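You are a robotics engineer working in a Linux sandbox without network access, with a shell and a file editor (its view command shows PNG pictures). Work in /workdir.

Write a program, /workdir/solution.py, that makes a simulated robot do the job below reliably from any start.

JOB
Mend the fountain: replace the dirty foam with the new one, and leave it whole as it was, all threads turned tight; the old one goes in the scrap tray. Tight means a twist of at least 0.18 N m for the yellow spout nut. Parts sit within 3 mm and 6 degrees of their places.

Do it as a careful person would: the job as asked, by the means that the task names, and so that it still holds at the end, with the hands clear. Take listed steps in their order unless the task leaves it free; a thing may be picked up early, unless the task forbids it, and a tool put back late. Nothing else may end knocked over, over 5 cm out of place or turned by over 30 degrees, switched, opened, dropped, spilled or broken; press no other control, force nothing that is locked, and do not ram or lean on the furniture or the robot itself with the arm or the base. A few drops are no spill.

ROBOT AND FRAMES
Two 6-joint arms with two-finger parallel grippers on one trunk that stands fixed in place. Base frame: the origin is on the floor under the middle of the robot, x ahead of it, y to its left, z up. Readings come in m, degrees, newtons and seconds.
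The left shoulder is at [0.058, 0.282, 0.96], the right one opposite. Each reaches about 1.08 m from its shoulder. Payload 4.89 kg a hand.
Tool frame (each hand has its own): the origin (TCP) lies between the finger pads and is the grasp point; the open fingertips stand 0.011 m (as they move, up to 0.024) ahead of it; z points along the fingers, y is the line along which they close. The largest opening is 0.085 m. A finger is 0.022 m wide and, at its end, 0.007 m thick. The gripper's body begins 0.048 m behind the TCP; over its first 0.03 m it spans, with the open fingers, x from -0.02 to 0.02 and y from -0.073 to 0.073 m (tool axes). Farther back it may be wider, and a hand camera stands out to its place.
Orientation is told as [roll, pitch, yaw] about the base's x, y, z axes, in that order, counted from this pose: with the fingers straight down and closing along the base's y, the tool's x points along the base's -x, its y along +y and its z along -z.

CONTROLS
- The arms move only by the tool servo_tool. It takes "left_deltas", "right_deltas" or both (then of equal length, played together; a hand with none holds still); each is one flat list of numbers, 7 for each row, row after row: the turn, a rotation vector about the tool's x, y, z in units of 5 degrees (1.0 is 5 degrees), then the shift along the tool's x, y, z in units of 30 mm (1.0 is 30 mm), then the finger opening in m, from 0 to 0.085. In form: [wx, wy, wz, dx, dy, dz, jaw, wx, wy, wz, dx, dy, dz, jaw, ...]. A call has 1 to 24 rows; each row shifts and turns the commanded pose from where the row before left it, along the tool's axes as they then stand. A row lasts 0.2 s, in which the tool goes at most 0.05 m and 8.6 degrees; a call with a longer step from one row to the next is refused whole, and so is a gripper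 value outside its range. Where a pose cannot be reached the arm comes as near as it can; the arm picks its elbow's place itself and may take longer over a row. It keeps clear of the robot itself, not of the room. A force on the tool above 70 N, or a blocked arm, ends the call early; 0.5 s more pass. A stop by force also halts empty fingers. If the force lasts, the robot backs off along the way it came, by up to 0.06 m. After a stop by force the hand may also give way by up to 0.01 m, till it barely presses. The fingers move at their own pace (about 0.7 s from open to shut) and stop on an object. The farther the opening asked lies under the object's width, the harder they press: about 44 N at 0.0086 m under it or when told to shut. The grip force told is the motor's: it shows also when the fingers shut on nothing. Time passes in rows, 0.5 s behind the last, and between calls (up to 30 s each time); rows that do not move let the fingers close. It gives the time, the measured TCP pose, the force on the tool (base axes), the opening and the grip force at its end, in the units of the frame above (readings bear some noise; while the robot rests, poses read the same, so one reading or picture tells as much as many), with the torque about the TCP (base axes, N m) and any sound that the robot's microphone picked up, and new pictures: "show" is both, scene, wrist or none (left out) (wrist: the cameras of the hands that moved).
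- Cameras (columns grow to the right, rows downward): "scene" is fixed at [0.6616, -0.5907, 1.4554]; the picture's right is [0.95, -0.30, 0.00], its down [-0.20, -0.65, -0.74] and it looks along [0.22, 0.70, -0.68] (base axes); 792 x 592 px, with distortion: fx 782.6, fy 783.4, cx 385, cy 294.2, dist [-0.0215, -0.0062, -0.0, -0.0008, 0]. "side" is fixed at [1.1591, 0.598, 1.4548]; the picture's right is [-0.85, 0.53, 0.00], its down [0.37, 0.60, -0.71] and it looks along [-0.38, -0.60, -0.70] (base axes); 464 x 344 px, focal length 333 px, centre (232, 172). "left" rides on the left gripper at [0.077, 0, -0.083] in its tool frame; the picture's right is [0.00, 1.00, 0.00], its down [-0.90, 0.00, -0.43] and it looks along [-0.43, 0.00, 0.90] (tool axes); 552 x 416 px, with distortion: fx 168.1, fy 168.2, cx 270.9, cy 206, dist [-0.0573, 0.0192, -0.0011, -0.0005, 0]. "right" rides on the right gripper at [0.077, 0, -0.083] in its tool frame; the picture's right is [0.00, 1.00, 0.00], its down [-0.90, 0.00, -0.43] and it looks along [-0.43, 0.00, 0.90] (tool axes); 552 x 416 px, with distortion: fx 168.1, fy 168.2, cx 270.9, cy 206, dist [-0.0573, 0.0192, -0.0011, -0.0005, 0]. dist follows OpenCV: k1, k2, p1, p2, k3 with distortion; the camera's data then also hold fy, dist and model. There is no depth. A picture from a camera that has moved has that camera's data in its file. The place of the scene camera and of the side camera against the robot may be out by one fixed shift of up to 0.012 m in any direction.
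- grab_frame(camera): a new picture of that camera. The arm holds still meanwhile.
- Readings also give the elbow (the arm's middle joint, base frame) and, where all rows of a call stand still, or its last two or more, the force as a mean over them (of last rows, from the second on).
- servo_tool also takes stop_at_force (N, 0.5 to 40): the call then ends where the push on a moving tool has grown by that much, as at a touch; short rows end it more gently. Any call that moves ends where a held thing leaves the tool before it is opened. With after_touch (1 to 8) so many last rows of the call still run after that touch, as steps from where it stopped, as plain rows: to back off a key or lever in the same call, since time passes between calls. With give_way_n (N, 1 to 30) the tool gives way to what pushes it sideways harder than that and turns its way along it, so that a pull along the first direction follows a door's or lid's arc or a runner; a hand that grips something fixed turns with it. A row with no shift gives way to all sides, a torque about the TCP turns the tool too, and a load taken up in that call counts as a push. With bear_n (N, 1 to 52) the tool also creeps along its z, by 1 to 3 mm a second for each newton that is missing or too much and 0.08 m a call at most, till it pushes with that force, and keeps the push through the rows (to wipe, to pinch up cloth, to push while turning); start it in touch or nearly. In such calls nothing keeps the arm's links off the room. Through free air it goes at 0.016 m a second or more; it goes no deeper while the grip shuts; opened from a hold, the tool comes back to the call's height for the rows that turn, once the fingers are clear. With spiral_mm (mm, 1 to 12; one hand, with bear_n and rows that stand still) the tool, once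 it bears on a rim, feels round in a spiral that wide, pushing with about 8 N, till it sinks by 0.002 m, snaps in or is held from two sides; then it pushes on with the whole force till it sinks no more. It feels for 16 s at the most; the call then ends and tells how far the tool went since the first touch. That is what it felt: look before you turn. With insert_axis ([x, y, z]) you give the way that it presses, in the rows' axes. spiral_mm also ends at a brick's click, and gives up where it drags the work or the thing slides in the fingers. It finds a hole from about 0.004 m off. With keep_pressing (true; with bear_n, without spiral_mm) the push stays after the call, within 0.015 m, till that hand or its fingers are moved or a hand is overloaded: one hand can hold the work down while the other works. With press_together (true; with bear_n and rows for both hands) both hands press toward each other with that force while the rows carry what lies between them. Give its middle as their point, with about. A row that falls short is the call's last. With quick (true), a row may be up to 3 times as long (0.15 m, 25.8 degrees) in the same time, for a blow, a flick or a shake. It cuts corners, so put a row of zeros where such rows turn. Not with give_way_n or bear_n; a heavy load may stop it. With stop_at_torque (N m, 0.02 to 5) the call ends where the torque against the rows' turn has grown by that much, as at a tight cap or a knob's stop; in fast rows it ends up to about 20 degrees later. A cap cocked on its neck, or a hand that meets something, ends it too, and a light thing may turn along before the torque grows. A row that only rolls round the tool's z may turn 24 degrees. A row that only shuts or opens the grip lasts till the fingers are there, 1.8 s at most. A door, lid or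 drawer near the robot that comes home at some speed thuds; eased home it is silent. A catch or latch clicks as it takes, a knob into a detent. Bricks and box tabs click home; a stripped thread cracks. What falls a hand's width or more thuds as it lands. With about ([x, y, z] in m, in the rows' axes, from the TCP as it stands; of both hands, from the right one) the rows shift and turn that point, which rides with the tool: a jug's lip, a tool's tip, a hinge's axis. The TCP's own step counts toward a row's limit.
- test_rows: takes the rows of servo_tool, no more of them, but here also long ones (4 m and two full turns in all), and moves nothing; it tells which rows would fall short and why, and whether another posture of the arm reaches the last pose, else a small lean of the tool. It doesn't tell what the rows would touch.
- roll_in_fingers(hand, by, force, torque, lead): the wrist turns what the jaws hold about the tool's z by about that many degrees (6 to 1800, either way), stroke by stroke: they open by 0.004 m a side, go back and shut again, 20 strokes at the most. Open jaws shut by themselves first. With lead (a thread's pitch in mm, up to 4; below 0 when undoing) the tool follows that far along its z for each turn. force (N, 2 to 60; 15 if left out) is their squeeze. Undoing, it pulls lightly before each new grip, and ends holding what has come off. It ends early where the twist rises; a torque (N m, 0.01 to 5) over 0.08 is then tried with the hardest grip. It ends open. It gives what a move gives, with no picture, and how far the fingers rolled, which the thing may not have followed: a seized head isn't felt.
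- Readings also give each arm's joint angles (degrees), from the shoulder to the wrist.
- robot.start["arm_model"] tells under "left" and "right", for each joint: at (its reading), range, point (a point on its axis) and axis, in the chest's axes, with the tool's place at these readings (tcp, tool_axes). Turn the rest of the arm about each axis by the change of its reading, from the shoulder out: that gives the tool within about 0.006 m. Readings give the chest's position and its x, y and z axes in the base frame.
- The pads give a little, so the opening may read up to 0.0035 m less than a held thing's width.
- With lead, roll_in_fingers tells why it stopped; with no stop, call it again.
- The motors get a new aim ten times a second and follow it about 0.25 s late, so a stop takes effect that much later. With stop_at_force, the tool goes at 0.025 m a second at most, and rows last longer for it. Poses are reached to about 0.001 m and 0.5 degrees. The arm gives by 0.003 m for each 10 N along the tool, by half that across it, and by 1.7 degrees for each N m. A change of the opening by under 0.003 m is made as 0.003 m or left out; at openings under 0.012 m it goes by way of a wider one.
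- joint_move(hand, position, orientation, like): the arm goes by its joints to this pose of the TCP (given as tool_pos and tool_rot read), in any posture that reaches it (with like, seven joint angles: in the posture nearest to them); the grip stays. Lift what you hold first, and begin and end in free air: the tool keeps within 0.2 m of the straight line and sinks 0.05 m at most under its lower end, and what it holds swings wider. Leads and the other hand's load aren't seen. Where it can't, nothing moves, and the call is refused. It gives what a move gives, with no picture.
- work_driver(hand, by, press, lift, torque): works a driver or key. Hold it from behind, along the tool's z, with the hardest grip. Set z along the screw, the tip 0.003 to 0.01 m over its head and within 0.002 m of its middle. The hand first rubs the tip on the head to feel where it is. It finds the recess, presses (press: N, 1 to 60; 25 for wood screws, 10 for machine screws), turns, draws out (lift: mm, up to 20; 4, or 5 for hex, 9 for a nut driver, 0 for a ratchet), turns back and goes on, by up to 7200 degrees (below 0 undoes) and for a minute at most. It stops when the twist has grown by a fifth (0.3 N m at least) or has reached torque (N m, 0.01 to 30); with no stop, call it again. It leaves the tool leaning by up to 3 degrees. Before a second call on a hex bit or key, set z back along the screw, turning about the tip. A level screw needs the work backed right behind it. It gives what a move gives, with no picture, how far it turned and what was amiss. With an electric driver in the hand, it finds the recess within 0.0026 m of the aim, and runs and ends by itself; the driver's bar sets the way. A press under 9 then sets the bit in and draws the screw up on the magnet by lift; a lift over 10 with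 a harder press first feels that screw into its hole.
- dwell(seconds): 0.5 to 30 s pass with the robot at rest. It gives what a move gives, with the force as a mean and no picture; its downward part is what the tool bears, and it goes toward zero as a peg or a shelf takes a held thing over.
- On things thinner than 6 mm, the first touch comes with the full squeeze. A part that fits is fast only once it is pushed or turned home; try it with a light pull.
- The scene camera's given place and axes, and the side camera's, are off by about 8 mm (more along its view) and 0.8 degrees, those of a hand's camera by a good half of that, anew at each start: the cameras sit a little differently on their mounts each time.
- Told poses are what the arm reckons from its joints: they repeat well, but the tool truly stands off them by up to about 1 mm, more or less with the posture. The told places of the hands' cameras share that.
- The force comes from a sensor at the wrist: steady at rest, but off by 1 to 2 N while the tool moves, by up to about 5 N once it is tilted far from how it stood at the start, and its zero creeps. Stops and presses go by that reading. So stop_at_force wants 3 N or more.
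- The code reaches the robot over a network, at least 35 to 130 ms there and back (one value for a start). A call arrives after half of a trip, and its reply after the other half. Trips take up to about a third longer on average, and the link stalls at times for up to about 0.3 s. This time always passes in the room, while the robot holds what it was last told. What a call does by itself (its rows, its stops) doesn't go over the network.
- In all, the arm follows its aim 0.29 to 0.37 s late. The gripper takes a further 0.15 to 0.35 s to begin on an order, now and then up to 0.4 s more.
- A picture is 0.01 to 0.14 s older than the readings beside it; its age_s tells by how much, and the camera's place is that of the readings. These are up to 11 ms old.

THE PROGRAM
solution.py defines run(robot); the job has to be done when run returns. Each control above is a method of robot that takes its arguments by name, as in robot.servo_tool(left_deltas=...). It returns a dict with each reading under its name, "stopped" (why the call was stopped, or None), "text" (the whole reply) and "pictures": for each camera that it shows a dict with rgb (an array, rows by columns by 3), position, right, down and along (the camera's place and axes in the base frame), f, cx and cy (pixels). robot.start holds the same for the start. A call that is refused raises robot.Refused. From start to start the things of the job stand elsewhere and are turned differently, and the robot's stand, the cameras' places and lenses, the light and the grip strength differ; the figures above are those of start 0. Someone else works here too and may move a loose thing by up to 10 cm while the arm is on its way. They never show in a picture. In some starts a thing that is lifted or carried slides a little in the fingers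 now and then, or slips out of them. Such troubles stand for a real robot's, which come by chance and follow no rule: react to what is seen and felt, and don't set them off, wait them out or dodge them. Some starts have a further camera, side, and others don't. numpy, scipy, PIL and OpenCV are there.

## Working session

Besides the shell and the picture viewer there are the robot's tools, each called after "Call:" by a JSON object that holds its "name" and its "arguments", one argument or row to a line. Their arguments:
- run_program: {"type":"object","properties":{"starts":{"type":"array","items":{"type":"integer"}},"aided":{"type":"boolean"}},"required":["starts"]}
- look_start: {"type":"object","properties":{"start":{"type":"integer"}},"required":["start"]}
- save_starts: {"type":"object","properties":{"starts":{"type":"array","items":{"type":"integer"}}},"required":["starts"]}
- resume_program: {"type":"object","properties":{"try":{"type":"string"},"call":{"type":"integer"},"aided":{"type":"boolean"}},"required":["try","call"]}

Start 0 reads:
time_s: 0.0
left_tool_pos: [0.705, 0.2756, 1.0035]
left_tool_rot: [0.0, 0.0, 0.0]
left_wrist_force: [0.0, 0.0, 0.0]
left_ft_torque: [0.0, 0.0, 0.0]
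left_width: 0.085
left_finger_force: 0.1
left_joint angles: [0.9, 23.5, 0.0, 81.9, 105.5, 90.0, 0.9]
left_elbow: [0.229, 0.4101, 1.35]
right_tool_pos: [0.5884, -0.2345, 1.0514]
right_tool_rot: [0.0, 0.0, 0.0]
right_wrist_force: [0.0, 0.0, 0.0]
right_ft_torque: [0.0, 0.0, 0.0]
right_width: 0.085
right_finger_force: 0.0
right_joint angles: [5.5, 8.3, 0.0, 94.5, 102.8, 90.0, 5.5]
right_elbow: [0.121, -0.407, 1.381]
chest position: [0.0001, 0.0, 0.96]
chest axes: [[1.0, 0.0, 0.0], [0.0, 1.0, 0.0], [0.0, 0.0, 1.0]]
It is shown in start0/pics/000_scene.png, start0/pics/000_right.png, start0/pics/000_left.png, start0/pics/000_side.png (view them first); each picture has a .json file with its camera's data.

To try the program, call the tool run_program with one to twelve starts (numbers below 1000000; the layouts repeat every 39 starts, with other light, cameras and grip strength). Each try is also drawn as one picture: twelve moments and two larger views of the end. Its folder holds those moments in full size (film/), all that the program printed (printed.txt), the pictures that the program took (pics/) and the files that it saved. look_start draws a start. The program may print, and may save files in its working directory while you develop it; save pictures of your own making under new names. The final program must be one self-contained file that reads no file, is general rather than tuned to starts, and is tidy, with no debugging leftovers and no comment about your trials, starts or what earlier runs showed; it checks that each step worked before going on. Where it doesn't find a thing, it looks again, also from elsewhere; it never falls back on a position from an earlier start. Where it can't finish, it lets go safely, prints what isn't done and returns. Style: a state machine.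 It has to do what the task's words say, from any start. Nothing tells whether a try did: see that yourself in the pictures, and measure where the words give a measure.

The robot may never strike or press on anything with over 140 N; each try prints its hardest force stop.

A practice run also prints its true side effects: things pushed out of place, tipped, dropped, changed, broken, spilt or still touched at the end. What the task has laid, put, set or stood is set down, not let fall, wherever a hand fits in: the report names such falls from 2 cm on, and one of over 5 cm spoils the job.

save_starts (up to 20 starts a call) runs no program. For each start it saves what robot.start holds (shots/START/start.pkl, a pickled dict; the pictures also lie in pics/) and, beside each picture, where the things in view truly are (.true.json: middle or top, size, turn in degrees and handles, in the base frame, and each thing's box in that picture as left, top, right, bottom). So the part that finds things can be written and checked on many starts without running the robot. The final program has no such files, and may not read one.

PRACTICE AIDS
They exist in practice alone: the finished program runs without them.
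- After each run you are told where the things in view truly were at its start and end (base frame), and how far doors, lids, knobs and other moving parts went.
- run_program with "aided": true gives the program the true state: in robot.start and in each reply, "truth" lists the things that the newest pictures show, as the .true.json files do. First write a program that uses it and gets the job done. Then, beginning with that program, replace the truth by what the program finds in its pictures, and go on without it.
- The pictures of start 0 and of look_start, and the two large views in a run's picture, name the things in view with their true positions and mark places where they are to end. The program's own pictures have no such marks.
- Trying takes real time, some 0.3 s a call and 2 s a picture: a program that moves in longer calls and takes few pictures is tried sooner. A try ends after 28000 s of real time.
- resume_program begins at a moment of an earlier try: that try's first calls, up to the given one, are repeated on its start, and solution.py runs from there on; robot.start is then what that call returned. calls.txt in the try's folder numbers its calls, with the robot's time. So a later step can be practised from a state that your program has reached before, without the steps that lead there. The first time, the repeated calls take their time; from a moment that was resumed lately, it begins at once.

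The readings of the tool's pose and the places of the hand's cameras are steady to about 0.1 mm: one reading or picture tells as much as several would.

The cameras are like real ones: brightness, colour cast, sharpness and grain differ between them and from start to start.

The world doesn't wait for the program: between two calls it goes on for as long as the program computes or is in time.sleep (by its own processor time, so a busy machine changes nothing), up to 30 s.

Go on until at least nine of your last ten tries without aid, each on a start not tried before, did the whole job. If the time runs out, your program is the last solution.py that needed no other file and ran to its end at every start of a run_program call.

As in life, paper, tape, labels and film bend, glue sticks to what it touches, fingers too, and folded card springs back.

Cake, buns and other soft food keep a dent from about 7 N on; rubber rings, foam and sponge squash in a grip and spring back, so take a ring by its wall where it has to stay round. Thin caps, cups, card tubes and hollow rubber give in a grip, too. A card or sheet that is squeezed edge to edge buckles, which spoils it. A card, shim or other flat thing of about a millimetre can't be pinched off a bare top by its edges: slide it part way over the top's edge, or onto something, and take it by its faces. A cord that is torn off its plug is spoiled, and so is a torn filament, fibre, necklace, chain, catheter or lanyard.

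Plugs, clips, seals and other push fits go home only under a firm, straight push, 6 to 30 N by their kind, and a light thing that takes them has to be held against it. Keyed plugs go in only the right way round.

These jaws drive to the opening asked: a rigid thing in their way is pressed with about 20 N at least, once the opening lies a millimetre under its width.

```bash
cd /workdir; ls -laR . | head -50; cat start0/pics/*.json; nproc; free -g; python3 -c "import cv2, scipy, numpy; print(cv2.__version__, scipy.__version__, numpy.__version__)"
```

```text
.:
total 16
drwxr-xr-x  4 agent agent 4096 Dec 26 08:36 .
drwxr-xr-x 22 root  root  4096 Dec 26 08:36 ..
drwxr-xr-x  2 agent agent 4096 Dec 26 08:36 pics
drwxr-xr-x  3 agent agent 4096 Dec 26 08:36 start0

./pics:
total 8
drwxr-xr-x 2 agent agent 4096 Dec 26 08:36 .
drwxr-xr-x 4 agent agent 4096 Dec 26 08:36 ..

./start0:
total 12
drwxr-xr-x 3 agent agent 4096 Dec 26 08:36 .
drwxr-xr-x 4 agent agent 4096 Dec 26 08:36 ..
drwxr-xr-x 2 agent agent 4096 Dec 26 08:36 pics

./start0/pics:
total 1500
drwxr-xr-x 2 agent agent   4096 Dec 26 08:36 .
drwxr-xr-x 3 agent agent   4096 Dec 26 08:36 ..
-rw-r--r-- 1 agent agent    277 Jan  1  1970 000_left.json
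-rw-r--r-- 1 agent agent 310490 Jan  1  1970 000_left.png
-rw-r--r-- 1 agent agent    269 Jan  1  1970 000_right.json
-rw-r--r-- 1 agent agent 271531 Jan  1  1970 000_right.png
-rw-r--r-- 1 agent agent    275 Jan  1  1970 000_scene.json
-rw-r--r-- 1 agent agent 641430 Jan  1  1970 000_scene.png
-rw-r--r-- 1 agent agent    197 Jan  1  1970 000_side.json
-rw-r--r-- 1 agent agent 279371 Jan  1  1970 000_side.png
{"position": [0.6283, 0.2757, 1.0862], "right": [0.0004, 1.0, -0.0002], "down": [0.9027, -0.0002, 0.4303], "along": [0.4303, -0.0005, -0.9027], "f": 168.1, "cx": 270.9, "cy": 206.0, "fy": 168.2, "dist": [-0.0573, 0.0192, -0.0011, -0.0005, 0], "model": "radial", "age_s": 0.035}{"position": [0.511, -0.2343, 1.1344], "right": [0.0012, 1.0, 0.0006], "down": [0.9028, -0.0013, 0.43], "along": [0.43, -0.0, -0.9028], "f": 168.1, "cx": 270.9, "cy": 206.0, "fy": 168.2, "dist": [-0.0573, 0.0192, -0.0011, -0.0005, 0], "model": "radial", "age_s": 0.039}{"position": [0.6616, -0.5907, 1.4554], "right": [0.9545, -0.2983, 0.0], "down": [-0.202, -0.6463, -0.7358], "along": [0.2195, 0.7023, -0.6772], "f": 782.6, "cx": 385.0, "cy": 294.2, "fy": 783.4, "dist": [-0.0215, -0.0062, -0.0, -0.0008, 0], "model": "radial", "age_s": 0.04}{"position": [1.1591, 0.598, 1.4548], "right": [-0.8467, 0.5321, 0.0], "down": [0.3741, 0.5953, -0.7111], "along": [-0.3783, -0.6021, -0.7031], "f": 333.3, "cx": 232.0, "cy": 172.0, "age_s": 0.041}2
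               total        used        free      shared  buff/cache   available
Mem:               3           0           3           0           0           3
Swap:              0           0           0
4.12.0 1.16.1 2.3.5
```

View /workdir/start0/pics/000_scene.png

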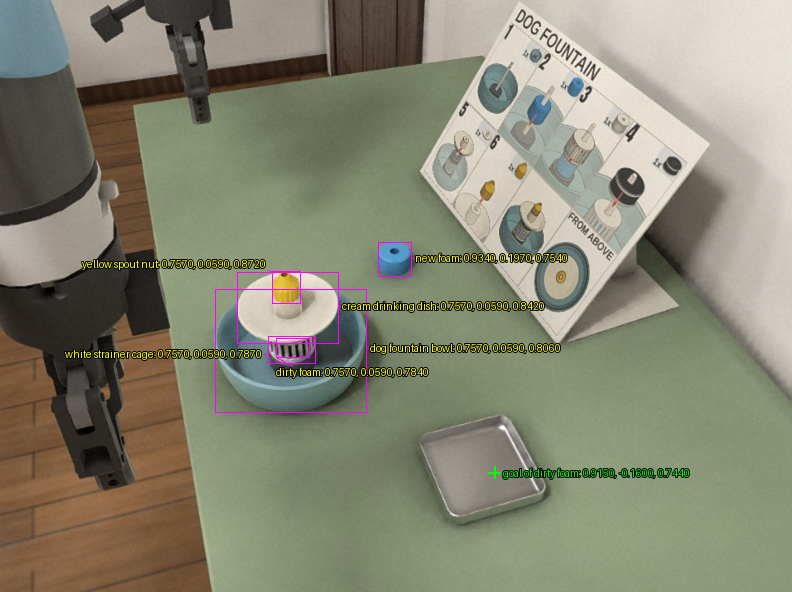

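View /workdir/start0/pics/000_right.png

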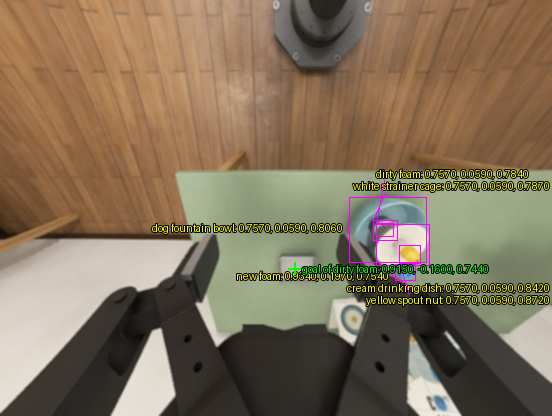

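View /workdir/start0/pics/000_left.png

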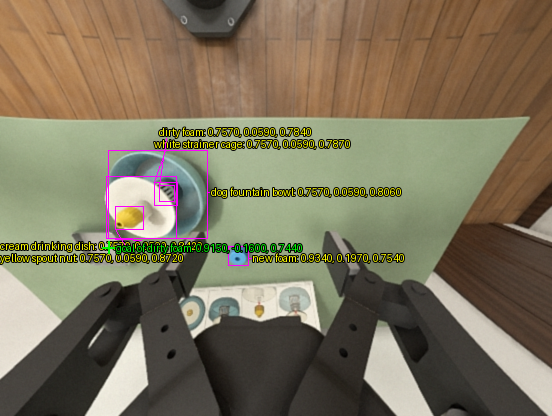

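View /workdir/start0/pics/000_side.png

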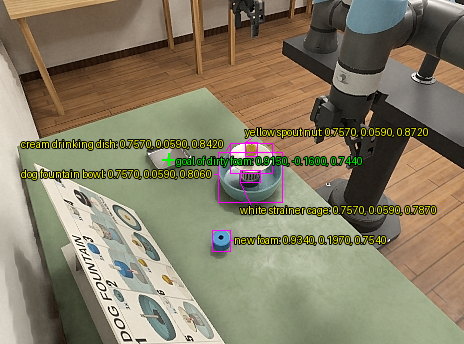

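Call:
{"name": "save_starts", "arguments": {
  "starts": [0,1,2,3,4,5,6,7,8,9,10,11,12,13,14,15,16,17,18,19]
}}

```text
shots/0: start.pkl, pics/000_scene.true.json, pics/000_right.true.json, pics/000_left.true.json, pics/000_side.true.json
shots/1: start.pkl, pics/000_scene.true.json, pics/000_right.true.json, pics/000_left.true.json, pics/000_side.true.json
shots/2: start.pkl, pics/000_scene.true.json, pics/000_right.true.json, pics/000_left.true.json, pics/000_side.true.json
shots/3: start.pkl, pics/000_scene.true.json, pics/000_right.true.json, pics/000_left.true.json, pics/000_side.true.json
shots/4: start.pkl, pics/000_scene.true.json, pics/000_right.true.json, pics/000_left.true.json, pics/000_side.true.json
shots/5: start.pkl, pics/000_scene.true.json, pics/000_right.true.json, pics/000_left.true.json, pics/000_side.true.json
shots/6: start.pkl, pics/000_scene.true.json, pics/000_right.true.json, pics/000_left.true.json, pics/000_side.true.json
shots/7: start.pkl, pics/000_scene.true.json, pics/000_right.true.json, pics/000_left.true.json, pics/000_side.true.json
shots/8: start.pkl, pics/000_scene.true.json, pics/000_right.true.json, pics/000_left.true.json, pics/000_side.true.json
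shots/9: start.pkl, pics/000_scene.true.json, pics/000_right.true.json, pics/000_left.true.json, pics/000_side.true.json
shots/10: start.pkl, pics/000_scene.true.json, pics/000_right.true.json, pics/000_left.true.json, pics/000_side.true.json
shots/11: start.pkl, pics/000_scene.true.json, pics/000_right.true.json, pics/000_left.true.json, pics/000_side.true.json
shots/12: start.pkl, pics/000_scene.true.json, pics/000_right.true.json, pics/000_left.true.json, pics/000_side.true.json
shots/13: start.pkl, pics/000_scene.true.json, pics/000_right.true.json, pics/000_left.true.json, pics/000_side.true.json
shots/14: start.pkl, pics/000_scene.true.json, pics/000_right.true.json, pics/000_left.true.json, pics/000_side.true.json
shots/15: start.pkl, pics/000_scene.true.json, pics/000_right.true.json, pics/000_left.true.json, pics/000_side.true.json
shots/16: start.pkl, pics/000_scene.true.json, pics/000_right.true.json, pics/000_left.true.json, pics/000_side.true.json
shots/17: start.pkl, pics/000_scene.true.json, pics/000_right.true.json, pics/000_left.true.json, pics/000_side.true.json
shots/18: start.pkl, pics/000_scene.true.json, pics/000_right.true.json, pics/000_left.true.json, pics/000_side.true.json
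shots/19: start.pkl, pics/000_scene.true.json, pics/000_right.true.json, pics/000_left.true.json, pics/000_side.true.json
```

Call:
{"name": "save_starts", "arguments": {
  "starts": [20,21,22,23,24,25,26,27,28,29,30,31,32,33,34,35,36,37,38]
}}

```text
shots/20: start.pkl, pics/000_scene.true.json, pics/000_right.true.json, pics/000_left.true.json, pics/000_side.true.json
shots/21: start.pkl, pics/000_scene.true.json, pics/000_right.true.json, pics/000_left.true.json, pics/000_side.true.json
shots/22: start.pkl, pics/000_scene.true.json, pics/000_right.true.json, pics/000_left.true.json, pics/000_side.true.json
shots/23: start.pkl, pics/000_scene.true.json, pics/000_right.true.json, pics/000_left.true.json, pics/000_side.true.json
shots/24: start.pkl, pics/000_scene.true.json, pics/000_right.true.json, pics/000_left.true.json, pics/000_side.true.json
shots/25: start.pkl, pics/000_scene.true.json, pics/000_right.true.json, pics/000_left.true.json, pics/000_side.true.json
shots/26: start.pkl, pics/000_scene.true.json, pics/000_right.true.json, pics/000_left.true.json, pics/000_side.true.json
shots/27: start.pkl, pics/000_scene.true.json, pics/000_right.true.json, pics/000_left.true.json, pics/000_side.true.json
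shots/28: start.pkl, pics/000_scene.true.json, pics/000_right.true.json, pics/000_left.true.json, pics/000_side.true.json
shots/29: start.pkl, pics/000_scene.true.json, pics/000_right.true.json, pics/000_left.true.json, pics/000_side.true.json
shots/30: start.pkl, pics/000_scene.true.json, pics/000_right.true.json, pics/000_left.true.json, pics/000_side.true.json
shots/31: start.pkl, pics/000_scene.true.json, pics/000_right.true.json, pics/000_left.true.json, pics/000_side.true.json
shots/32: start.pkl, pics/000_scene.true.json, pics/000_right.true.json, pics/000_left.true.json, pics/000_side.true.json
shots/33: start.pkl, pics/000_scene.true.json, pics/000_right.true.json, pics/000_left.true.json, pics/000_side.true.json
shots/34: start.pkl, pics/000_scene.true.json, pics/000_right.true.json, pics/000_left.true.json, pics/000_side.true.json
shots/35: start.pkl, pics/000_scene.true.json, pics/000_right.true.json, pics/000_left.true.json, pics/000_side.true.json
shots/36: start.pkl, pics/000_scene.true.json, pics/000_right.true.json, pics/000_left.true.json, pics/000_side.true.json
shots/37: start.pkl, pics/000_scene.true.json, pics/000_right.true.json, pics/000_left.true.json, pics/000_side.true.json
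shots/38: start.pkl, pics/000_scene.true.json, pics/000_right.true.json, pics/000_left.true.json, pics/000_side.true.json
```

```bash
cd /workdir; ls shots/0 shots/0/pics; cat shots/0/pics/000_scene.true.json; python3 -c "
import pickle
s=pickle.load(open('shots/0/start.pkl','rb'))
for k,v in s.items():
    if k=='pictures':
        for c,p in v.items(): print(c,{a:(b if a!='rgb' else b.shape) for a,b in p.items()})
    else: print(k,v)
"
```

```text
shots/0:
pics
start.pkl

shots/0/pics:
000_left.json
000_left.png
000_left.true.json
000_right.json
000_right.png
000_right.true.json
000_scene.json
000_scene.png
000_scene.true.json
000_side.json
000_side.png
000_side.true.json
{"time_s": 0.0, "things": [{"name": "dog fountain bowl", "centre": [0.757, 0.059, 0.806], "size": [0.18, 0.18, 0.132], "yaw": -96.0, "tilt": 0, "foot_top_z": [0.74, 0.872], "box": [215, 289, 366, 412]}, {"name": "new foam", "centre": [0.934, 0.197, 0.754], "size": [0.045, 0.043, 0.028], "yaw": 178.0, "tilt": 0, "foot_top_z": [0.74, 0.768], "box": [378, 242, 411, 276]}, {"name": "white strainer cage", "centre": [0.757, 0.059, 0.787], "size": [0.056, 0.053, 0.035], "yaw": -96.0, "tilt": 0, "foot_top_z": [0.77, 0.805], "box": [268, 336, 315, 363]}, {"name": "cream drinking dish", "centre": [0.757, 0.059, 0.842], "size": [0.116, 0.116, 0.03], "yaw": -96.0, "tilt": 0, "foot_top_z": [0.827, 0.857], "box": [237, 272, 338, 343]}, {"name": "yellow spout nut", "centre": [0.757, 0.059, 0.872], "size": [0.031, 0.029, 0.03], "yaw": -96.0, "tilt": 0, "foot_top_z": [0.857, 0.887], "box": [272, 271, 300, 303]}, {"name": "dirty foam", "centre": [0.757, 0.059, 0.784], "size": [0.045, 0.043, 0.028], "yaw": -96.0, "tilt": 0, "foot_top_z": [0.77, 0.798], "box": [276, 338, 309, 357]}, {"name": "scrap tray", "top": [0.915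, -0.16, 0.744], "size": [0.104, 0.104], "yaw": -90.0}]}stopped None
text time_s: 0.0
left_tool_pos: [0.705, 0.2756, 1.0035]
left_tool_rot: [0.0, 0.0, 0.0]
left_wrist_force: [0.0, 0.0, 0.0]
left_ft_torque: [0.0, 0.0, 0.0]
left_width: 0.085
left_finger_force: 0.1
left_joint angles: [0.9, 23.5, 0.0, 81.9, 105.5, 90.0, 0.9]
left_elbow: [0.229, 0.4101, 1.35]
right_tool_pos: [0.5884, -0.2345, 1.0514]
right_tool_rot: [0.0, 0.0, 0.0]
right_wrist_force: [0.0, 0.0, 0.0]
right_ft_torque: [0.0, 0.0, 0.0]
right_width: 0.085
right_finger_force: 0.0
right_joint angles: [5.5, 8.3, 0.0, 94.5, 102.8, 90.0, 5.5]
right_elbow: [0.121, -0.407, 1.381]
chest position: [0.0001, 0.0, 0.96]
chest axes: [[1.0, 0.0, 0.0], [0.0, 1.0, 0.0], [0.0, 0.0, 1.0]]
time_s 0.0
left_tool_pos [0.705, 0.2756, 1.0035]
left_tool_rot [0.0, 0.0, 0.0]
left_wrist_force [0.0, 0.0, 0.0]
left_ft_torque [0.0, 0.0, 0.0]
left_width 0.085
left_finger_force 0.1
left_joint angles [0.9, 23.5, 0.0, 81.9, 105.5, 90.0, 0.9]
left_elbow [0.229, 0.4101, 1.35]
right_tool_pos [0.5884, -0.2345, 1.0514]
right_tool_rot [0.0, 0.0, 0.0]
right_wrist_force [0.0, 0.0, 0.0]
right_ft_torque [0.0, 0.0, 0.0]
right_width 0.085
right_finger_force 0.0
right_joint angles [5.5, 8.3, 0.0, 94.5, 102.8, 90.0, 5.5]
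right_elbow [0.121, -0.407, 1.381]
chest position [0.0001, 0.0, 0.96]
chest axes [[1.0, 0.0, 0.0], [0.0, 1.0, 0.0], [0.0, 0.0, 1.0]]
scene {'position': array([ 0.6616, -0.5907,  1.4554]), 'right': array([ 0.9545, -0.2983,  0.    ]), 'down': array([-0.202 , -0.6463, -0.7358]), 'along': array([ 0.2195,  0.7023, -0.6772]), 'f': 782.6, 'cx': 385.0, 'cy': 294.2, 'fy': 783.4, 'dist': array([-0.0215, -0.0062, -0.    , -0.0008,  0.    ]), 'model': 'radial', 'age_s': 0.04, 'rgb': (592, 792, 3)}
right {'position': array([ 0.511 , -0.2343,  1.1344]), 'right': array([1.2e-03, 1.0e+00, 6.0e-04]), 'down': array([ 0.9028, -0.0013,  0.43  ]), 'along': array([ 0.43  , -0.    , -0.9028]), 'f': 168.1, 'cx': 270.9, 'cy': 206.0, 'fy': 168.2, 'dist': array([-0.0573,  0.0192, -0.0011, -0.0005,  0.    ]), 'model': 'radial', 'age_s': 0.039, 'rgb': (416, 552, 3)}
left {'position': array([0.6283, 0.2757, 1.0862]), 'right': array([ 4.e-04,  1.e+00, -2.e-04]), 'down': array([ 9.027e-01, -2.000e-04,  4.303e-01]), 'along': array([ 4.303e-01, -5.000e-04, -9.027e-01]), 'f': 168.1, 'cx': 270.9, 'cy': 206.0, 'fy': 168.2, 'dist': array([-0.0573,  0.0192, -0.0011, -0.0005,  0.    ]), 'model': 'radial', 'age_s': 0.035, 'rgb': (416, 552, 3)}
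side {'position': array([1.1591, 0.598 , 1.4548]), 'right': array([-0.8467,  0.5321,  0.    ]), 'down': array([ 0.3741,  0.5953, -0.7111]), 'along': array([-0.3783, -0.6021, -0.7031]), 'f': 333.3, 'cx': 232.0, 'cy': 172.0, 'age_s': 0.041, 'rgb': (344, 464, 3)}
arm_model {'left': {'at': [0.89, 23.49, 0.0, 81.95, 105.46, 89.96, 0.92], 'range': [[-170.0, 170.0], [-95.0, 112.0], [0.0, 0.0], [2.0, 164.0], [-66.0, 273.0], [-170.0, 170.0], [-175.0, 175.0]], 'point': [[0.06, 0.42, 0.0], [0.0579, 0.282, 0.0], [0.0579, 0.282, 0.0], [0.2293, 0.4104, 0.3898], [0.6071, 0.4045, 0.2854], [0.6051, 0.2775, 0.2854], [0.7051, 0.2759, 0.1854]], 'axis': [[0.0, 0.0, -1.0], [0.0155, 0.9999, 0.0], [0.0, 0.0, 0.0], [0.0155, 0.9999, 0.0], [-0.0155, -0.9999, 0.0], [0.9999, -0.0155, 0.0003], [-0.0003, 0.0007, 1.0]], 'slides': [False, False, False, False, False, False, False], 'tcp': [0.7052, 0.2758, 0.0434], 'tool_axes': [[-1.0, -0.0005, -0.0003], [-0.0005, 1.0, -0.0007], [0.0003, -0.0007, -1.0]]}, 'right': {'at': [5.5, 8.32, 0.0, 94.51, 102.85, 89.99, 5.51], 'range': [[-170.0, 170.0], [-95.0, 112.0], [0.0, 0.0], [2.0, 164.0], [-66.0, 273.0], [-170.0, 170.0], [-175.0, 175.0]], 'point': [[0.06, -0.42, 0.0], [0.0468, -0.2826, 0.0], [0.0468, -0.2826, 0.0], [0.1205, -0.4071, 0.4205], [0.501, -0.3705, 0.3335], [0.4888, -0.2441, 0.3335], [0.5884, -0.2345, 0.2335]], 'axis': [[0.0, 0.0, 1.0], [-0.0958, 0.9954, 0.0], [0.0, 0.0, 0.0], [-0.0958, 0.9954, 0.0], [0.0958, -0.9954, 0.0], [-0.9954, -0.0958, -0.0002], [0.0002, 0.0002, -1.0]], 'slides': [False, False, False, False, False, False, False], 'tcp': [0.5884, -0.2345, 0.0914], 'tool_axes': [[-1.0, 0.0003, -0.0002], [0.0003, 1.0, 0.0002], [0.0002, 0.0002, -1.0]]}}
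```

```bash
cd /workdir; mkdir -p tmp; python3 -c "
import pickle,json,cv2,numpy as np
for i in range(39):
    s=pickle.load(open(f'shots/{i}/start.pkl','rb'))
    th={}
    for c in s['pictures']:
        for t in json.load(open(f'shots/{i}/pics/000_{c}.true.json'))['things']: th[t['name']]=t
    print(i,list(s['pictures']), s['left_tool_pos'],s['right_tool_pos'], s['chest position'], s['pictures']['scene']['position'], s['pictures']['scene']['rgb'].shape, s['pictures']['left']['rgb'].shape, s['pictures']['left']['f'])
    for n,t in th.items(): print('    ',n,t.get('centre',t.get('top')),t['size'],t['yaw'],t.get('foot_top_z'))
" > tmp/all.txt; head -80 tmp/all.txt; grep -v '^ ' tmp/all.txt
```

```text
0 ['scene', 'right', 'left', 'side'] [0.705, 0.2756, 1.0035] [0.5884, -0.2345, 1.0514] [0.0001, 0.0, 0.96] [ 0.6616 -0.5907  1.4554] (592, 792, 3) (416, 552, 3) 168.1
     dog fountain bowl [0.757, 0.059, 0.806] [0.18, 0.18, 0.132] -96.0 [0.74, 0.872]
     new foam [0.934, 0.197, 0.754] [0.045, 0.043, 0.028] 178.0 [0.74, 0.768]
     white strainer cage [0.757, 0.059, 0.787] [0.056, 0.053, 0.035] -96.0 [0.77, 0.805]
     cream drinking dish [0.757, 0.059, 0.842] [0.116, 0.116, 0.03] -96.0 [0.827, 0.857]
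     yellow spout nut [0.757, 0.059, 0.872] [0.031, 0.029, 0.03] -96.0 [0.857, 0.887]
     dirty foam [0.757, 0.059, 0.784] [0.045, 0.043, 0.028] -96.0 [0.77, 0.798]
     scrap tray [0.915, -0.16, 0.744] [0.104, 0.104] -90.0 None
1 ['scene', 'right', 'left', 'side'] [0.5143, 0.3731, 1.0729] [0.5574, -0.0595, 0.9981] [-0.0, -0.0002, 0.9601] [ 0.6989 -0.4815  1.3842] (592, 792, 3) (416, 552, 3) 168.1
     dog fountain bowl [0.867, 0.287, 0.806] [0.18, 0.18, 0.132] -136.0 [0.74, 0.872]
     new foam [0.707, -0.005, 0.754] [0.045, 0.043, 0.028] -157.0 [0.74, 0.768]
     white strainer cage [0.867, 0.287, 0.787] [0.056, 0.053, 0.035] -136.0 [0.77, 0.805]
     black carbon cartridge [0.867, 0.287, 0.816] [0.052, 0.049, 0.022] -136.0 [0.805, 0.827]
     cream drinking dish [0.867, 0.287, 0.842] [0.116, 0.116, 0.03] -136.0 [0.827, 0.857]
     yellow spout nut [0.867, 0.287, 0.872] [0.031, 0.029, 0.03] -136.0 [0.857, 0.887]
     dirty foam [0.867, 0.287, 0.784] [0.045, 0.043, 0.028] -136.0 [0.77, 0.798]
     scrap tray [0.813, 0.061, 0.75] [0.11, 0.11, 0.02] -1.0 [0.74, 0.76]
2 ['scene', 'right', 'left', 'side'] [0.5074, 0.3167, 1.0875] [0.5299, -0.1858, 1.029] [0.0001, -0.0001, 0.96] [ 0.5402 -0.418   1.5361] (592, 792, 3) (416, 552, 3) 168.1
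     dog fountain bowl [0.853, 0.164, 0.806] [0.18, 0.18, 0.132] -89.0 [0.74, 0.872]
     new foam [0.822, -0.038, 0.754] [0.045, 0.043, 0.028] 33.0 [0.74, 0.768]
     white strainer cage [0.853, 0.164, 0.787] [0.056, 0.053, 0.035] -89.0 [0.77, 0.805]
     black carbon cartridge [0.853, 0.164, 0.816] [0.052, 0.049, 0.022] -89.0 [0.805, 0.827]
     cream drinking dish [0.853, 0.164, 0.842] [0.116, 0.116, 0.03] -89.0 [0.827, 0.857]
     yellow spout nut [0.853, 0.164, 0.872] [0.031, 0.029, 0.03] -89.0 [0.857, 0.887]
     dirty foam [0.853, 0.164, 0.784] [0.045, 0.043, 0.028] -89.0 [0.77, 0.798]
     scrap tray [0.965, -0.11, 0.744] [0.104, 0.104] -90.0 None
3 ['scene', 'right', 'left', 'side'] [0.6609, 0.1943, 1.0258] [0.5014, -0.2501, 1.1039] [-0.0001, 0.0, 0.96] [ 0.4174 -0.9732  1.5294] (592, 792, 3) (416, 552, 3) 168.1
     dog fountain bowl [0.842, -0.029, 0.806] [0.18, 0.18, 0.132] -118.0 [0.74, 0.872]
     new foam [0.8, -0.242, 0.754] [0.045, 0.043, 0.028] -8.0 [0.74, 0.768]
     white strainer cage [0.842, -0.029, 0.787] [0.056, 0.053, 0.035] -118.0 [0.77, 0.805]
     black carbon cartridge [0.842, -0.029, 0.816] [0.052, 0.049, 0.022] -118.0 [0.805, 0.827]
     cream drinking dish [0.842, -0.029, 0.842] [0.116, 0.116, 0.03] -118.0 [0.827, 0.857]
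     yellow spout nut [0.842, -0.029, 0.872] [0.031, 0.029, 0.03] -118.0 [0.857, 0.887]
     dirty foam [0.842, -0.029, 0.784] [0.045, 0.043, 0.028] -118.0 [0.77, 0.798]
     scrap tray [0.915, -0.26, 0.744] [0.104, 0.104] -90.0 None
4 ['scene', 'right', 'left', 'side'] [0.5339, 0.4036, 1.072] [0.5445, -0.1327, 1.0433] [-0.0001, 0.0001, 0.9599] [ 0.5723 -0.4089  1.5547] (592, 792, 3) (416, 552, 3) 168.1
     dog fountain bowl [0.909, 0.203, 0.806] [0.18, 0.18, 0.132] -64.0 [0.74, 0.872]
     new foam [0.725, 0.013, 0.754] [0.045, 0.043, 0.028] -140.0 [0.74, 0.768]
     white strainer cage [0.909, 0.203, 0.787] [0.056, 0.053, 0.035] -64.0 [0.77, 0.805]
     black carbon cartridge [0.909, 0.203, 0.816] [0.052, 0.049, 0.022] -64.0 [0.805, 0.827]
     cream drinking dish [0.909, 0.203, 0.842] [0.116, 0.116, 0.03] -64.0 [0.827, 0.857]
     yellow spout nut [0.909, 0.203, 0.872] [0.031, 0.029, 0.03] -64.0 [0.857, 0.887]
     dirty foam [0.909, 0.203, 0.784] [0.045, 0.043, 0.028] -64.0 [0.77, 0.798]
     scrap tray [0.965, -0.11, 0.744] [0.104, 0.104] -90.0 None
5 ['scene', 'right', 'left', 'side'] [0.5475, 0.2896, 1.053] [0.557, -0.0697, 1.0152] [-0.0, -0.0001, 0.96] [0.5563 0.7862 1.3491] (592, 792, 3) (416, 552, 3) 168.1
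     dog fountain bowl [0.887, 0.234, 0.806] [0.18, 0.18, 0.132] -88.0 [0.74, 0.872]
     new foam [0.85, 0.011, 0.754] [0.045, 0.043, 0.028] 49.0 [0.74, 0.768]
     white strainer cage [0.887, 0.234, 0.787] [0.056, 0.053, 0.035] -88.0 [0.77, 0.805]
     black carbon cartridge [0.887, 0.234, 0.816] [0.052, 0.049, 0.022] -88.0 [0.805, 0.827]
     cream drinking dish [0.887, 0.234, 0.842] [0.116, 0.116, 0.03] -88.0 [0.827, 0.857]
     yellow spout nut [0.887, 0.234, 0.872] [0.031, 0.029, 0.03] -88.0 [0.857, 0.887]
     dirty foam [0.887, 0.234, 0.784] [0.045, 0.043, 0.028] -88.0 [0.77, 0.798]
     scrap tray [0.915, -0.11, 0.744] [0.104, 0.104] -90.0 None
6 ['scene', 'right', 'left', 'side'] [0.494, 0.3799, 1.0108] [0.6107, -0.1719, 1.02] [0.0, -0.0, 0.96] [0.4615 0.7438 1.3808] (592, 792, 3) (416, 552, 3) 168.1
     dog fountain bowl [0.839, 0.239, 0.806] [0.18, 0.18, 0.132] -78.0 [0.74, 0.872]
     new foam [0.821, -0.001, 0.754] [0.045, 0.043, 0.028] 126.0 [0.74, 0.768]
     white strainer cage [0.839, 0.239, 0.787] [0.056, 0.053, 0.035] -78.0 [0.77, 0.805]
     black carbon cartridge [0.839, 0.239, 0.816] [0.052, 0.049, 0.022] -78.0 [0.805, 0.827]
     cream drinking dish [0.839, 0.239, 0.842] [0.116, 0.116, 0.03] -78.0 [0.827, 0.857]
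     yellow spout nut [0.839, 0.239, 0.872] [0.031, 0.029, 0.03] -78.0 [0.857, 0.887]
     dirty foam [0.839, 0.239, 0.784] [0.045, 0.043, 0.028] -78.0 [0.77, 0.798]
     scrap tray [0.915, -0.16, 0.75] [0.11, 0.11, 0.02] -90.0 [0.74, 0.76]
7 ['scene', 'right', 'left', 'side'] [0.564, 0.3218, 1.0025] [0.6121, -0.1605, 1.0741] [-0.0001, 0.0, 0.96] [0.2513 0.6846 1.1205] (592, 792, 3) (416, 552, 3) 168.1
     dog fountain bowl [0.901, 0.127, 0.806] [0.18, 0.18, 0.132] -77.0 [0.74, 0.872]
     new foam [0.786, -0.028, 0.754] [0.045, 0.043, 0.028] -132.0 [0.74, 0.768]
     white strainer cage [0.901, 0.127, 0.787] [0.056, 0.053, 0.035] -77.0 [0.77, 0.805]
     black carbon cartridge [0.901, 0.127, 0.816] [0.052, 0.049, 0.022] -77.0 [0.805, 0.827]
     cream drinking dish [0.901, 0.127, 0.842] [0.116, 0.116, 0.03] -77.0 [0.827, 0.857]
     yellow spout nut [0.901, 0.127, 0.872] [0.031, 0.029, 0.03] -77.0 [0.857, 0.887]
     dirty foam [0.901, 0.127, 0.784] [0.045, 0.043, 0.028] -77.0 [0.77, 0.798]
     scrap tray [0.965, -0.11, 0.744] [0.104, 0.104] -90.0 None
8 ['scene', 'right', 'left', 'side'] [0.6946, 0.3921, 1.0095] [0.5477, -0.1213, 1.0259] [-0.0001, -0.0002, 0.9599] [ 0.646  -0.398   1.5336] (592, 792, 3) (416, 552, 3) 168.1
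     dog fountain bowl [0.815, 0.207, 0.806] [0.18, 0.18, 0.132] -117.0 [0.74, 0.872]
     new foam [0.758, 0.016, 0.754] [0.045, 0.043, 0.028] 111.0 [0.74, 0.768]
     white strainer cage [0.815, 0.207, 0.787] [0.056, 0.053, 0.035] -117.0 [0.77, 0.805]
     black carbon cartridge [0.815, 0.207, 0.816] [0.052, 0.049, 0.022] -117.0 [0.805, 0.827]
     cream drinking dish [0.815, 0.207, 0.842] [0.116, 0.116, 0.03] -117.0 [0.827, 0.857]
     yellow spout nut [0.815, 0.207, 0.872] [0.031, 0.029, 0.03] -117.0 [0.857, 0.887]
     dirty foam [0.815, 0.207, 0.784] [0.045, 0.043, 0.028] -117.0 [0.77, 0.798]
     scrap tray [0.915, -0.16, 0.744] [0.104, 0.104] -90.0 None
0 ['scene', 'right', 'left', 'side'] [0.705, 0.2756, 1.0035] [0.5884, -0.2345, 1.0514] [0.0001, 0.0, 0.96] [ 0.6616 -0.5907  1.4554] (592, 792, 3) (416, 552, 3) 168.1
1 ['scene', 'right', 'left', 'side'] [0.5143, 0.3731, 1.0729] [0.5574, -0.0595, 0.9981] [-0.0, -0.0002, 0.9601] [ 0.6989 -0.4815  1.3842] (592, 792, 3) (416, 552, 3) 168.1
2 ['scene', 'right', 'left', 'side'] [0.5074, 0.3167, 1.0875] [0.5299, -0.1858, 1.029] [0.0001, -0.0001, 0.96] [ 0.5402 -0.418   1.5361] (592, 792, 3) (416, 552, 3) 168.1
3 ['scene', 'right', 'left', 'side'] [0.6609, 0.1943, 1.0258] [0.5014, -0.2501, 1.1039] [-0.0001, 0.0, 0.96] [ 0.4174 -0.9732  1.5294] (592, 792, 3) (416, 552, 3) 168.1
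4 ['scene', 'right', 'left', 'side'] [0.5339, 0.4036, 1.072] [0.5445, -0.1327, 1.0433] [-0.0001, 0.0001, 0.9599] [ 0.5723 -0.4089  1.5547] (592, 792, 3) (416, 552, 3) 168.1
5 ['scene', 'right', 'left', 'side'] [0.5475, 0.2896, 1.053] [0.557, -0.0697, 1.0152] [-0.0, -0.0001, 0.96] [0.5563 0.7862 1.3491] (592, 792, 3) (416, 552, 3) 168.1
6 ['scene', 'right', 'left', 'side'] [0.494, 0.3799, 1.0108] [0.6107, -0.1719, 1.02] [0.0, -0.0, 0.96] [0.4615 0.7438 1.3808] (592, 792, 3) (416, 552, 3) 168.1
7 ['scene', 'right', 'left', 'side'] [0.564, 0.3218, 1.0025] [0.6121, -0.1605, 1.0741] [-0.0001, 0.0, 0.96] [0.2513 0.6846 1.1205] (592, 792, 3) (416, 552, 3) 168.1
8 ['scene', 'right', 'left', 'side'] [0.6946, 0.3921, 1.0095] [0.5477, -0.1213, 1.0259] [-0.0001, -0.0002, 0.9599] [ 0.646  -0.398   1.5336] (592, 792, 3) (416, 552, 3) 168.1
9 ['scene', 'right', 'left', 'side'] [0.5931, 0.2953, 1.104] [0.5596, -0.2165, 1.0877] [-0.0001, 0.0002, 0.9601] [ 0.5948 -0.5941  1.4333] (592, 792, 3) (416, 552, 3) 168.1
10 ['scene', 'right', 'left', 'side'] [0.6391, 0.388, 1.0733] [0.6127, -0.1305, 1.0081] [0.0, 0.0002, 0.96] [0.6966 0.7732 1.3895] (592, 792, 3) (416, 552, 3) 168.1
11 ['scene', 'right', 'left', 'side'] [0.6221, 0.3741, 1.0007] [0.5562, -0.0616, 1.0448] [-0.0001, -0.0, 0.9602] [ 0.5704 -0.4292  1.3899] (592, 792, 3) (416, 552, 3) 168.1
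12 ['scene', 'right', 'left', 'side'] [0.5148, 0.3294, 1.0822] [0.5559, -0.0703, 1.0596] [-0.0001, -0.0, 0.9597] [ 0.6087 -0.492   1.5274] (592, 792, 3) (416, 552, 3) 168.1
13 ['scene', 'right', 'left', 'side'] [0.5217, 0.3899, 1.0114] [0.5544, -0.0795, 1.0621] [0.0, 0.0, 0.96] [0.6044 0.8116 1.4618] (592, 792, 3) (416, 552, 3) 168.1
14 ['scene', 'right', 'left', 'side'] [0.5453, 0.3144, 1.0278] [0.6231, -0.1196, 1.018] [-0.0001, 0.0, 0.9599] [ 0.555  -0.6998  1.7715] (592, 792, 3) (416, 552, 3) 168.1
15 ['scene', 'right', 'left', 'side'] [0.5755, 0.2731, 1.0658] [0.6137, -0.2146, 1.0775] [-0.0001, 0.0, 0.96] [ 0.9657 -0.5292  1.4286] (592, 792, 3) (416, 552, 3) 168.1
16 ['scene', 'right', 'left', 'side'] [0.5704, 0.4841, 1.0646] [0.5493, -0.1102, 1.0525] [0.0, 0.0, 0.9599] [ 0.2531 -0.496   1.1664] (592, 792, 3) (416, 552, 3) 168.1
17 ['scene', 'right', 'left', 'side'] [0.5369, 0.2575, 1.0693] [0.5259, -0.1951, 1.0763] [0.0, -0.0001, 0.9599] [ 0.5171 -0.433   1.5795] (592, 792, 3) (416, 552, 3) 168.1
18 ['scene', 'right', 'left', 'side'] [0.5749, 0.4064, 1.0089] [0.5315, -0.1779, 1.0495] [0.0001, -0.0, 0.9599] [ 0.4788 -0.623   1.1869] (592, 792, 3) (416, 552, 3) 168.1
19 ['scene', 'right', 'left', 'side'] [0.613, 0.2689, 1.08] [0.6062, -0.1879, 1.0676] [0.0001, -0.0002, 0.96] [0.4965 0.7757 1.3551] (592, 792, 3) (416, 552, 3) 168.1
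20 ['scene', 'right', 'left', 'side'] [0.6954, 0.2828, 1.0109] [0.5281, -0.1875, 1.0894] [-0.0002, -0.0001, 0.96] [ 0.6882 -0.5543  1.5226] (592, 792, 3) (416, 552, 3) 168.1
21 ['scene', 'right', 'left', 'side'] [0.5835, 0.1922, 1.0227] [0.6628, -0.2264, 1.0585] [0.0, 0.0001, 0.9599] [0.792  0.7261 1.3768] (592, 792, 3) (416, 552, 3) 168.1
22 ['scene', 'right', 'left', 'side'] [0.547, 0.441, 1.0326] [0.5541, -0.0835, 1.0901] [-0.0003, -0.0001, 0.9602] [ 0.417  -0.9278  1.3111] (592, 792, 3) (416, 552, 3) 168.1
23 ['scene', 'right', 'left', 'side'] [0.5965, 0.3176, 1.0258] [0.546, -0.1255, 1.0761] [-0.0001, -0.0001, 0.96] [ 0.5346 -0.4471  1.4595] (592, 792, 3) (416, 552, 3) 168.1
24 ['scene', 'right', 'left', 'side'] [0.5192, 0.3174, 1.0949] [0.5512, -0.101, 1.0823] [-0.0001, 0.0002, 0.9601] [ 0.5526 -0.5357  1.3522] (592, 792, 3) (416, 552, 3) 168.1
25 ['scene', 'right', 'left', 'side'] [0.6227, 0.397, 1.0499] [0.5405, -0.1458, 1.0031] [0.0, -0.0, 0.96] [ 0.6049 -0.481   1.4885] (592, 792, 3) (416, 552, 3) 168.1
26 ['scene', 'right', 'left', 'side'] [0.6718, 0.4457, 1.0487] [0.543, -0.1377, 1.0663] [-0.0001, 0.0, 0.9599] [ 0.308  -0.4806  1.8335] (592, 792, 3) (416, 552, 3) 168.1
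27 ['scene', 'right', 'left', 'side'] [0.6334, 0.202, 1.0164] [0.5875, -0.2443, 1.0253] [-0.0001, -0.0001, 0.96] [ 0.5188 -0.8712  1.6595] (592, 792, 3) (416, 552, 3) 168.1
28 ['scene', 'right', 'left', 'side'] [0.6709, 0.4359, 1.0864] [0.6034, -0.0859, 1.0114] [0.0001, 0.0001, 0.96] [ 0.6591 -0.3359  1.5453] (592, 792, 3) (416, 552, 3) 168.1
29 ['scene', 'right', 'left', 'side'] [0.5884, 0.3032, 1.0048] [0.5941, -0.2183, 1.078] [-0.0001, -0.0, 0.9598] [ 0.6008 -0.4468  1.5412] (592, 792, 3) (416, 552, 3) 168.1
30 ['scene', 'right', 'left', 'side'] [0.5175, 0.3136, 1.0419] [0.6101, -0.1041, 1.0025] [-0.0001, 0.0, 0.9599] [0.6201 0.7016 1.4105] (592, 792, 3) (416, 552, 3) 168.1
31 ['scene', 'right', 'left', 'side'] [0.5978, 0.4177, 1.0126] [0.5494, -0.1116, 1.1026] [-0.0, -0.0001, 0.96] [ 0.4161 -0.8434  1.4795] (592, 792, 3) (416, 552, 3) 168.1
32 ['scene', 'right', 'left', 'side'] [0.5951, 0.259, 1.0709] [0.5481, -0.1164, 1.0345] [0.0001, -0.0, 0.9601] [0.5817 0.8654 1.1085] (592, 792, 3) (416, 552, 3) 168.1
33 ['scene', 'right', 'left', 'side'] [0.5052, 0.3651, 1.084] [0.5876, -0.0954, 1.0537] [-0.0001, 0.0001, 0.96] [0.6383 1.1455 1.5392] (592, 792, 3) (416, 552, 3) 168.1
34 ['scene', 'right', 'left', 'side'] [0.7008, 0.3053, 1.0119] [0.648, -0.2143, 1.0875] [-0.0001, -0.0001, 0.9599] [0.7155 0.8607 1.6625] (592, 792, 3) (416, 552, 3) 168.1
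35 ['scene', 'right', 'left', 'side'] [0.6109, 0.3609, 1.077] [0.5396, -0.1521, 1.0932] [-0.0001, -0.0, 0.96] [ 0.5533 -0.3963  1.5471] (592, 792, 3) (416, 552, 3) 168.1
36 ['scene', 'right', 'left', 'side'] [0.6317, 0.2257, 1.0644] [0.5163, -0.2173, 1.0452] [0.0001, 0.0001, 0.9598] [ 0.5109 -0.6382  1.4338] (592, 792, 3) (416, 552, 3) 168.1
37 ['scene', 'right', 'left', 'side'] [0.6257, 0.3203, 1.1047] [0.5299, -0.1818, 1.0565] [-0.0001, 0.0, 0.9599] [0.3847 0.6327 1.3665] (592, 792, 3) (416, 552, 3) 168.1
38 ['scene', 'right', 'left', 'side'] [0.6815, 0.3056, 1.0506] [0.5391, -0.1552, 1.0026] [0.0, -0.0, 0.9599] [0.4745 0.9915 1.7173] (592, 792, 3) (416, 552, 3) 168.1
```

```bash
cd /workdir; python3 -c "
import pickle,json,cv2,numpy as np
ims=[]
for i in range(39):
    s=pickle.load(open(f'shots/{i}/start.pkl','rb'))
    im=cv2.resize(s['pictures']['scene']['rgb'],(396,296),interpolation=cv2.INTER_AREA)[:,:,::-1].copy()
    cv2.putText(im,str(i),(5,20),0,0.7,(0,0,255),2)
    ims.append(im)
ims.append(ims[0]*0)
for k in range(2):
    cv2.imwrite(f'tmp/m{k}.png',np.vstack([np.hstack(ims[k*20+r*4:k*20+r*4+4]) for r in range(5)]))
s=pickle.load(open(f'shots/0/start.pkl','rb'))
im=s['pictures']['scene']['rgb'][:,:,::-1]
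cv2.imwrite('tmp/a.png',cv2.resize(im[0:350,410:720],None,fx=4,fy=4,interpolation=cv2.INTER_CUBIC))
cv2.imwrite('tmp/b.png',cv2.resize(im[230:430,200:430],None,fx=5,fy=5,interpolation=cv2.INTER_CUBIC))
"
```

```text
(no output)
```

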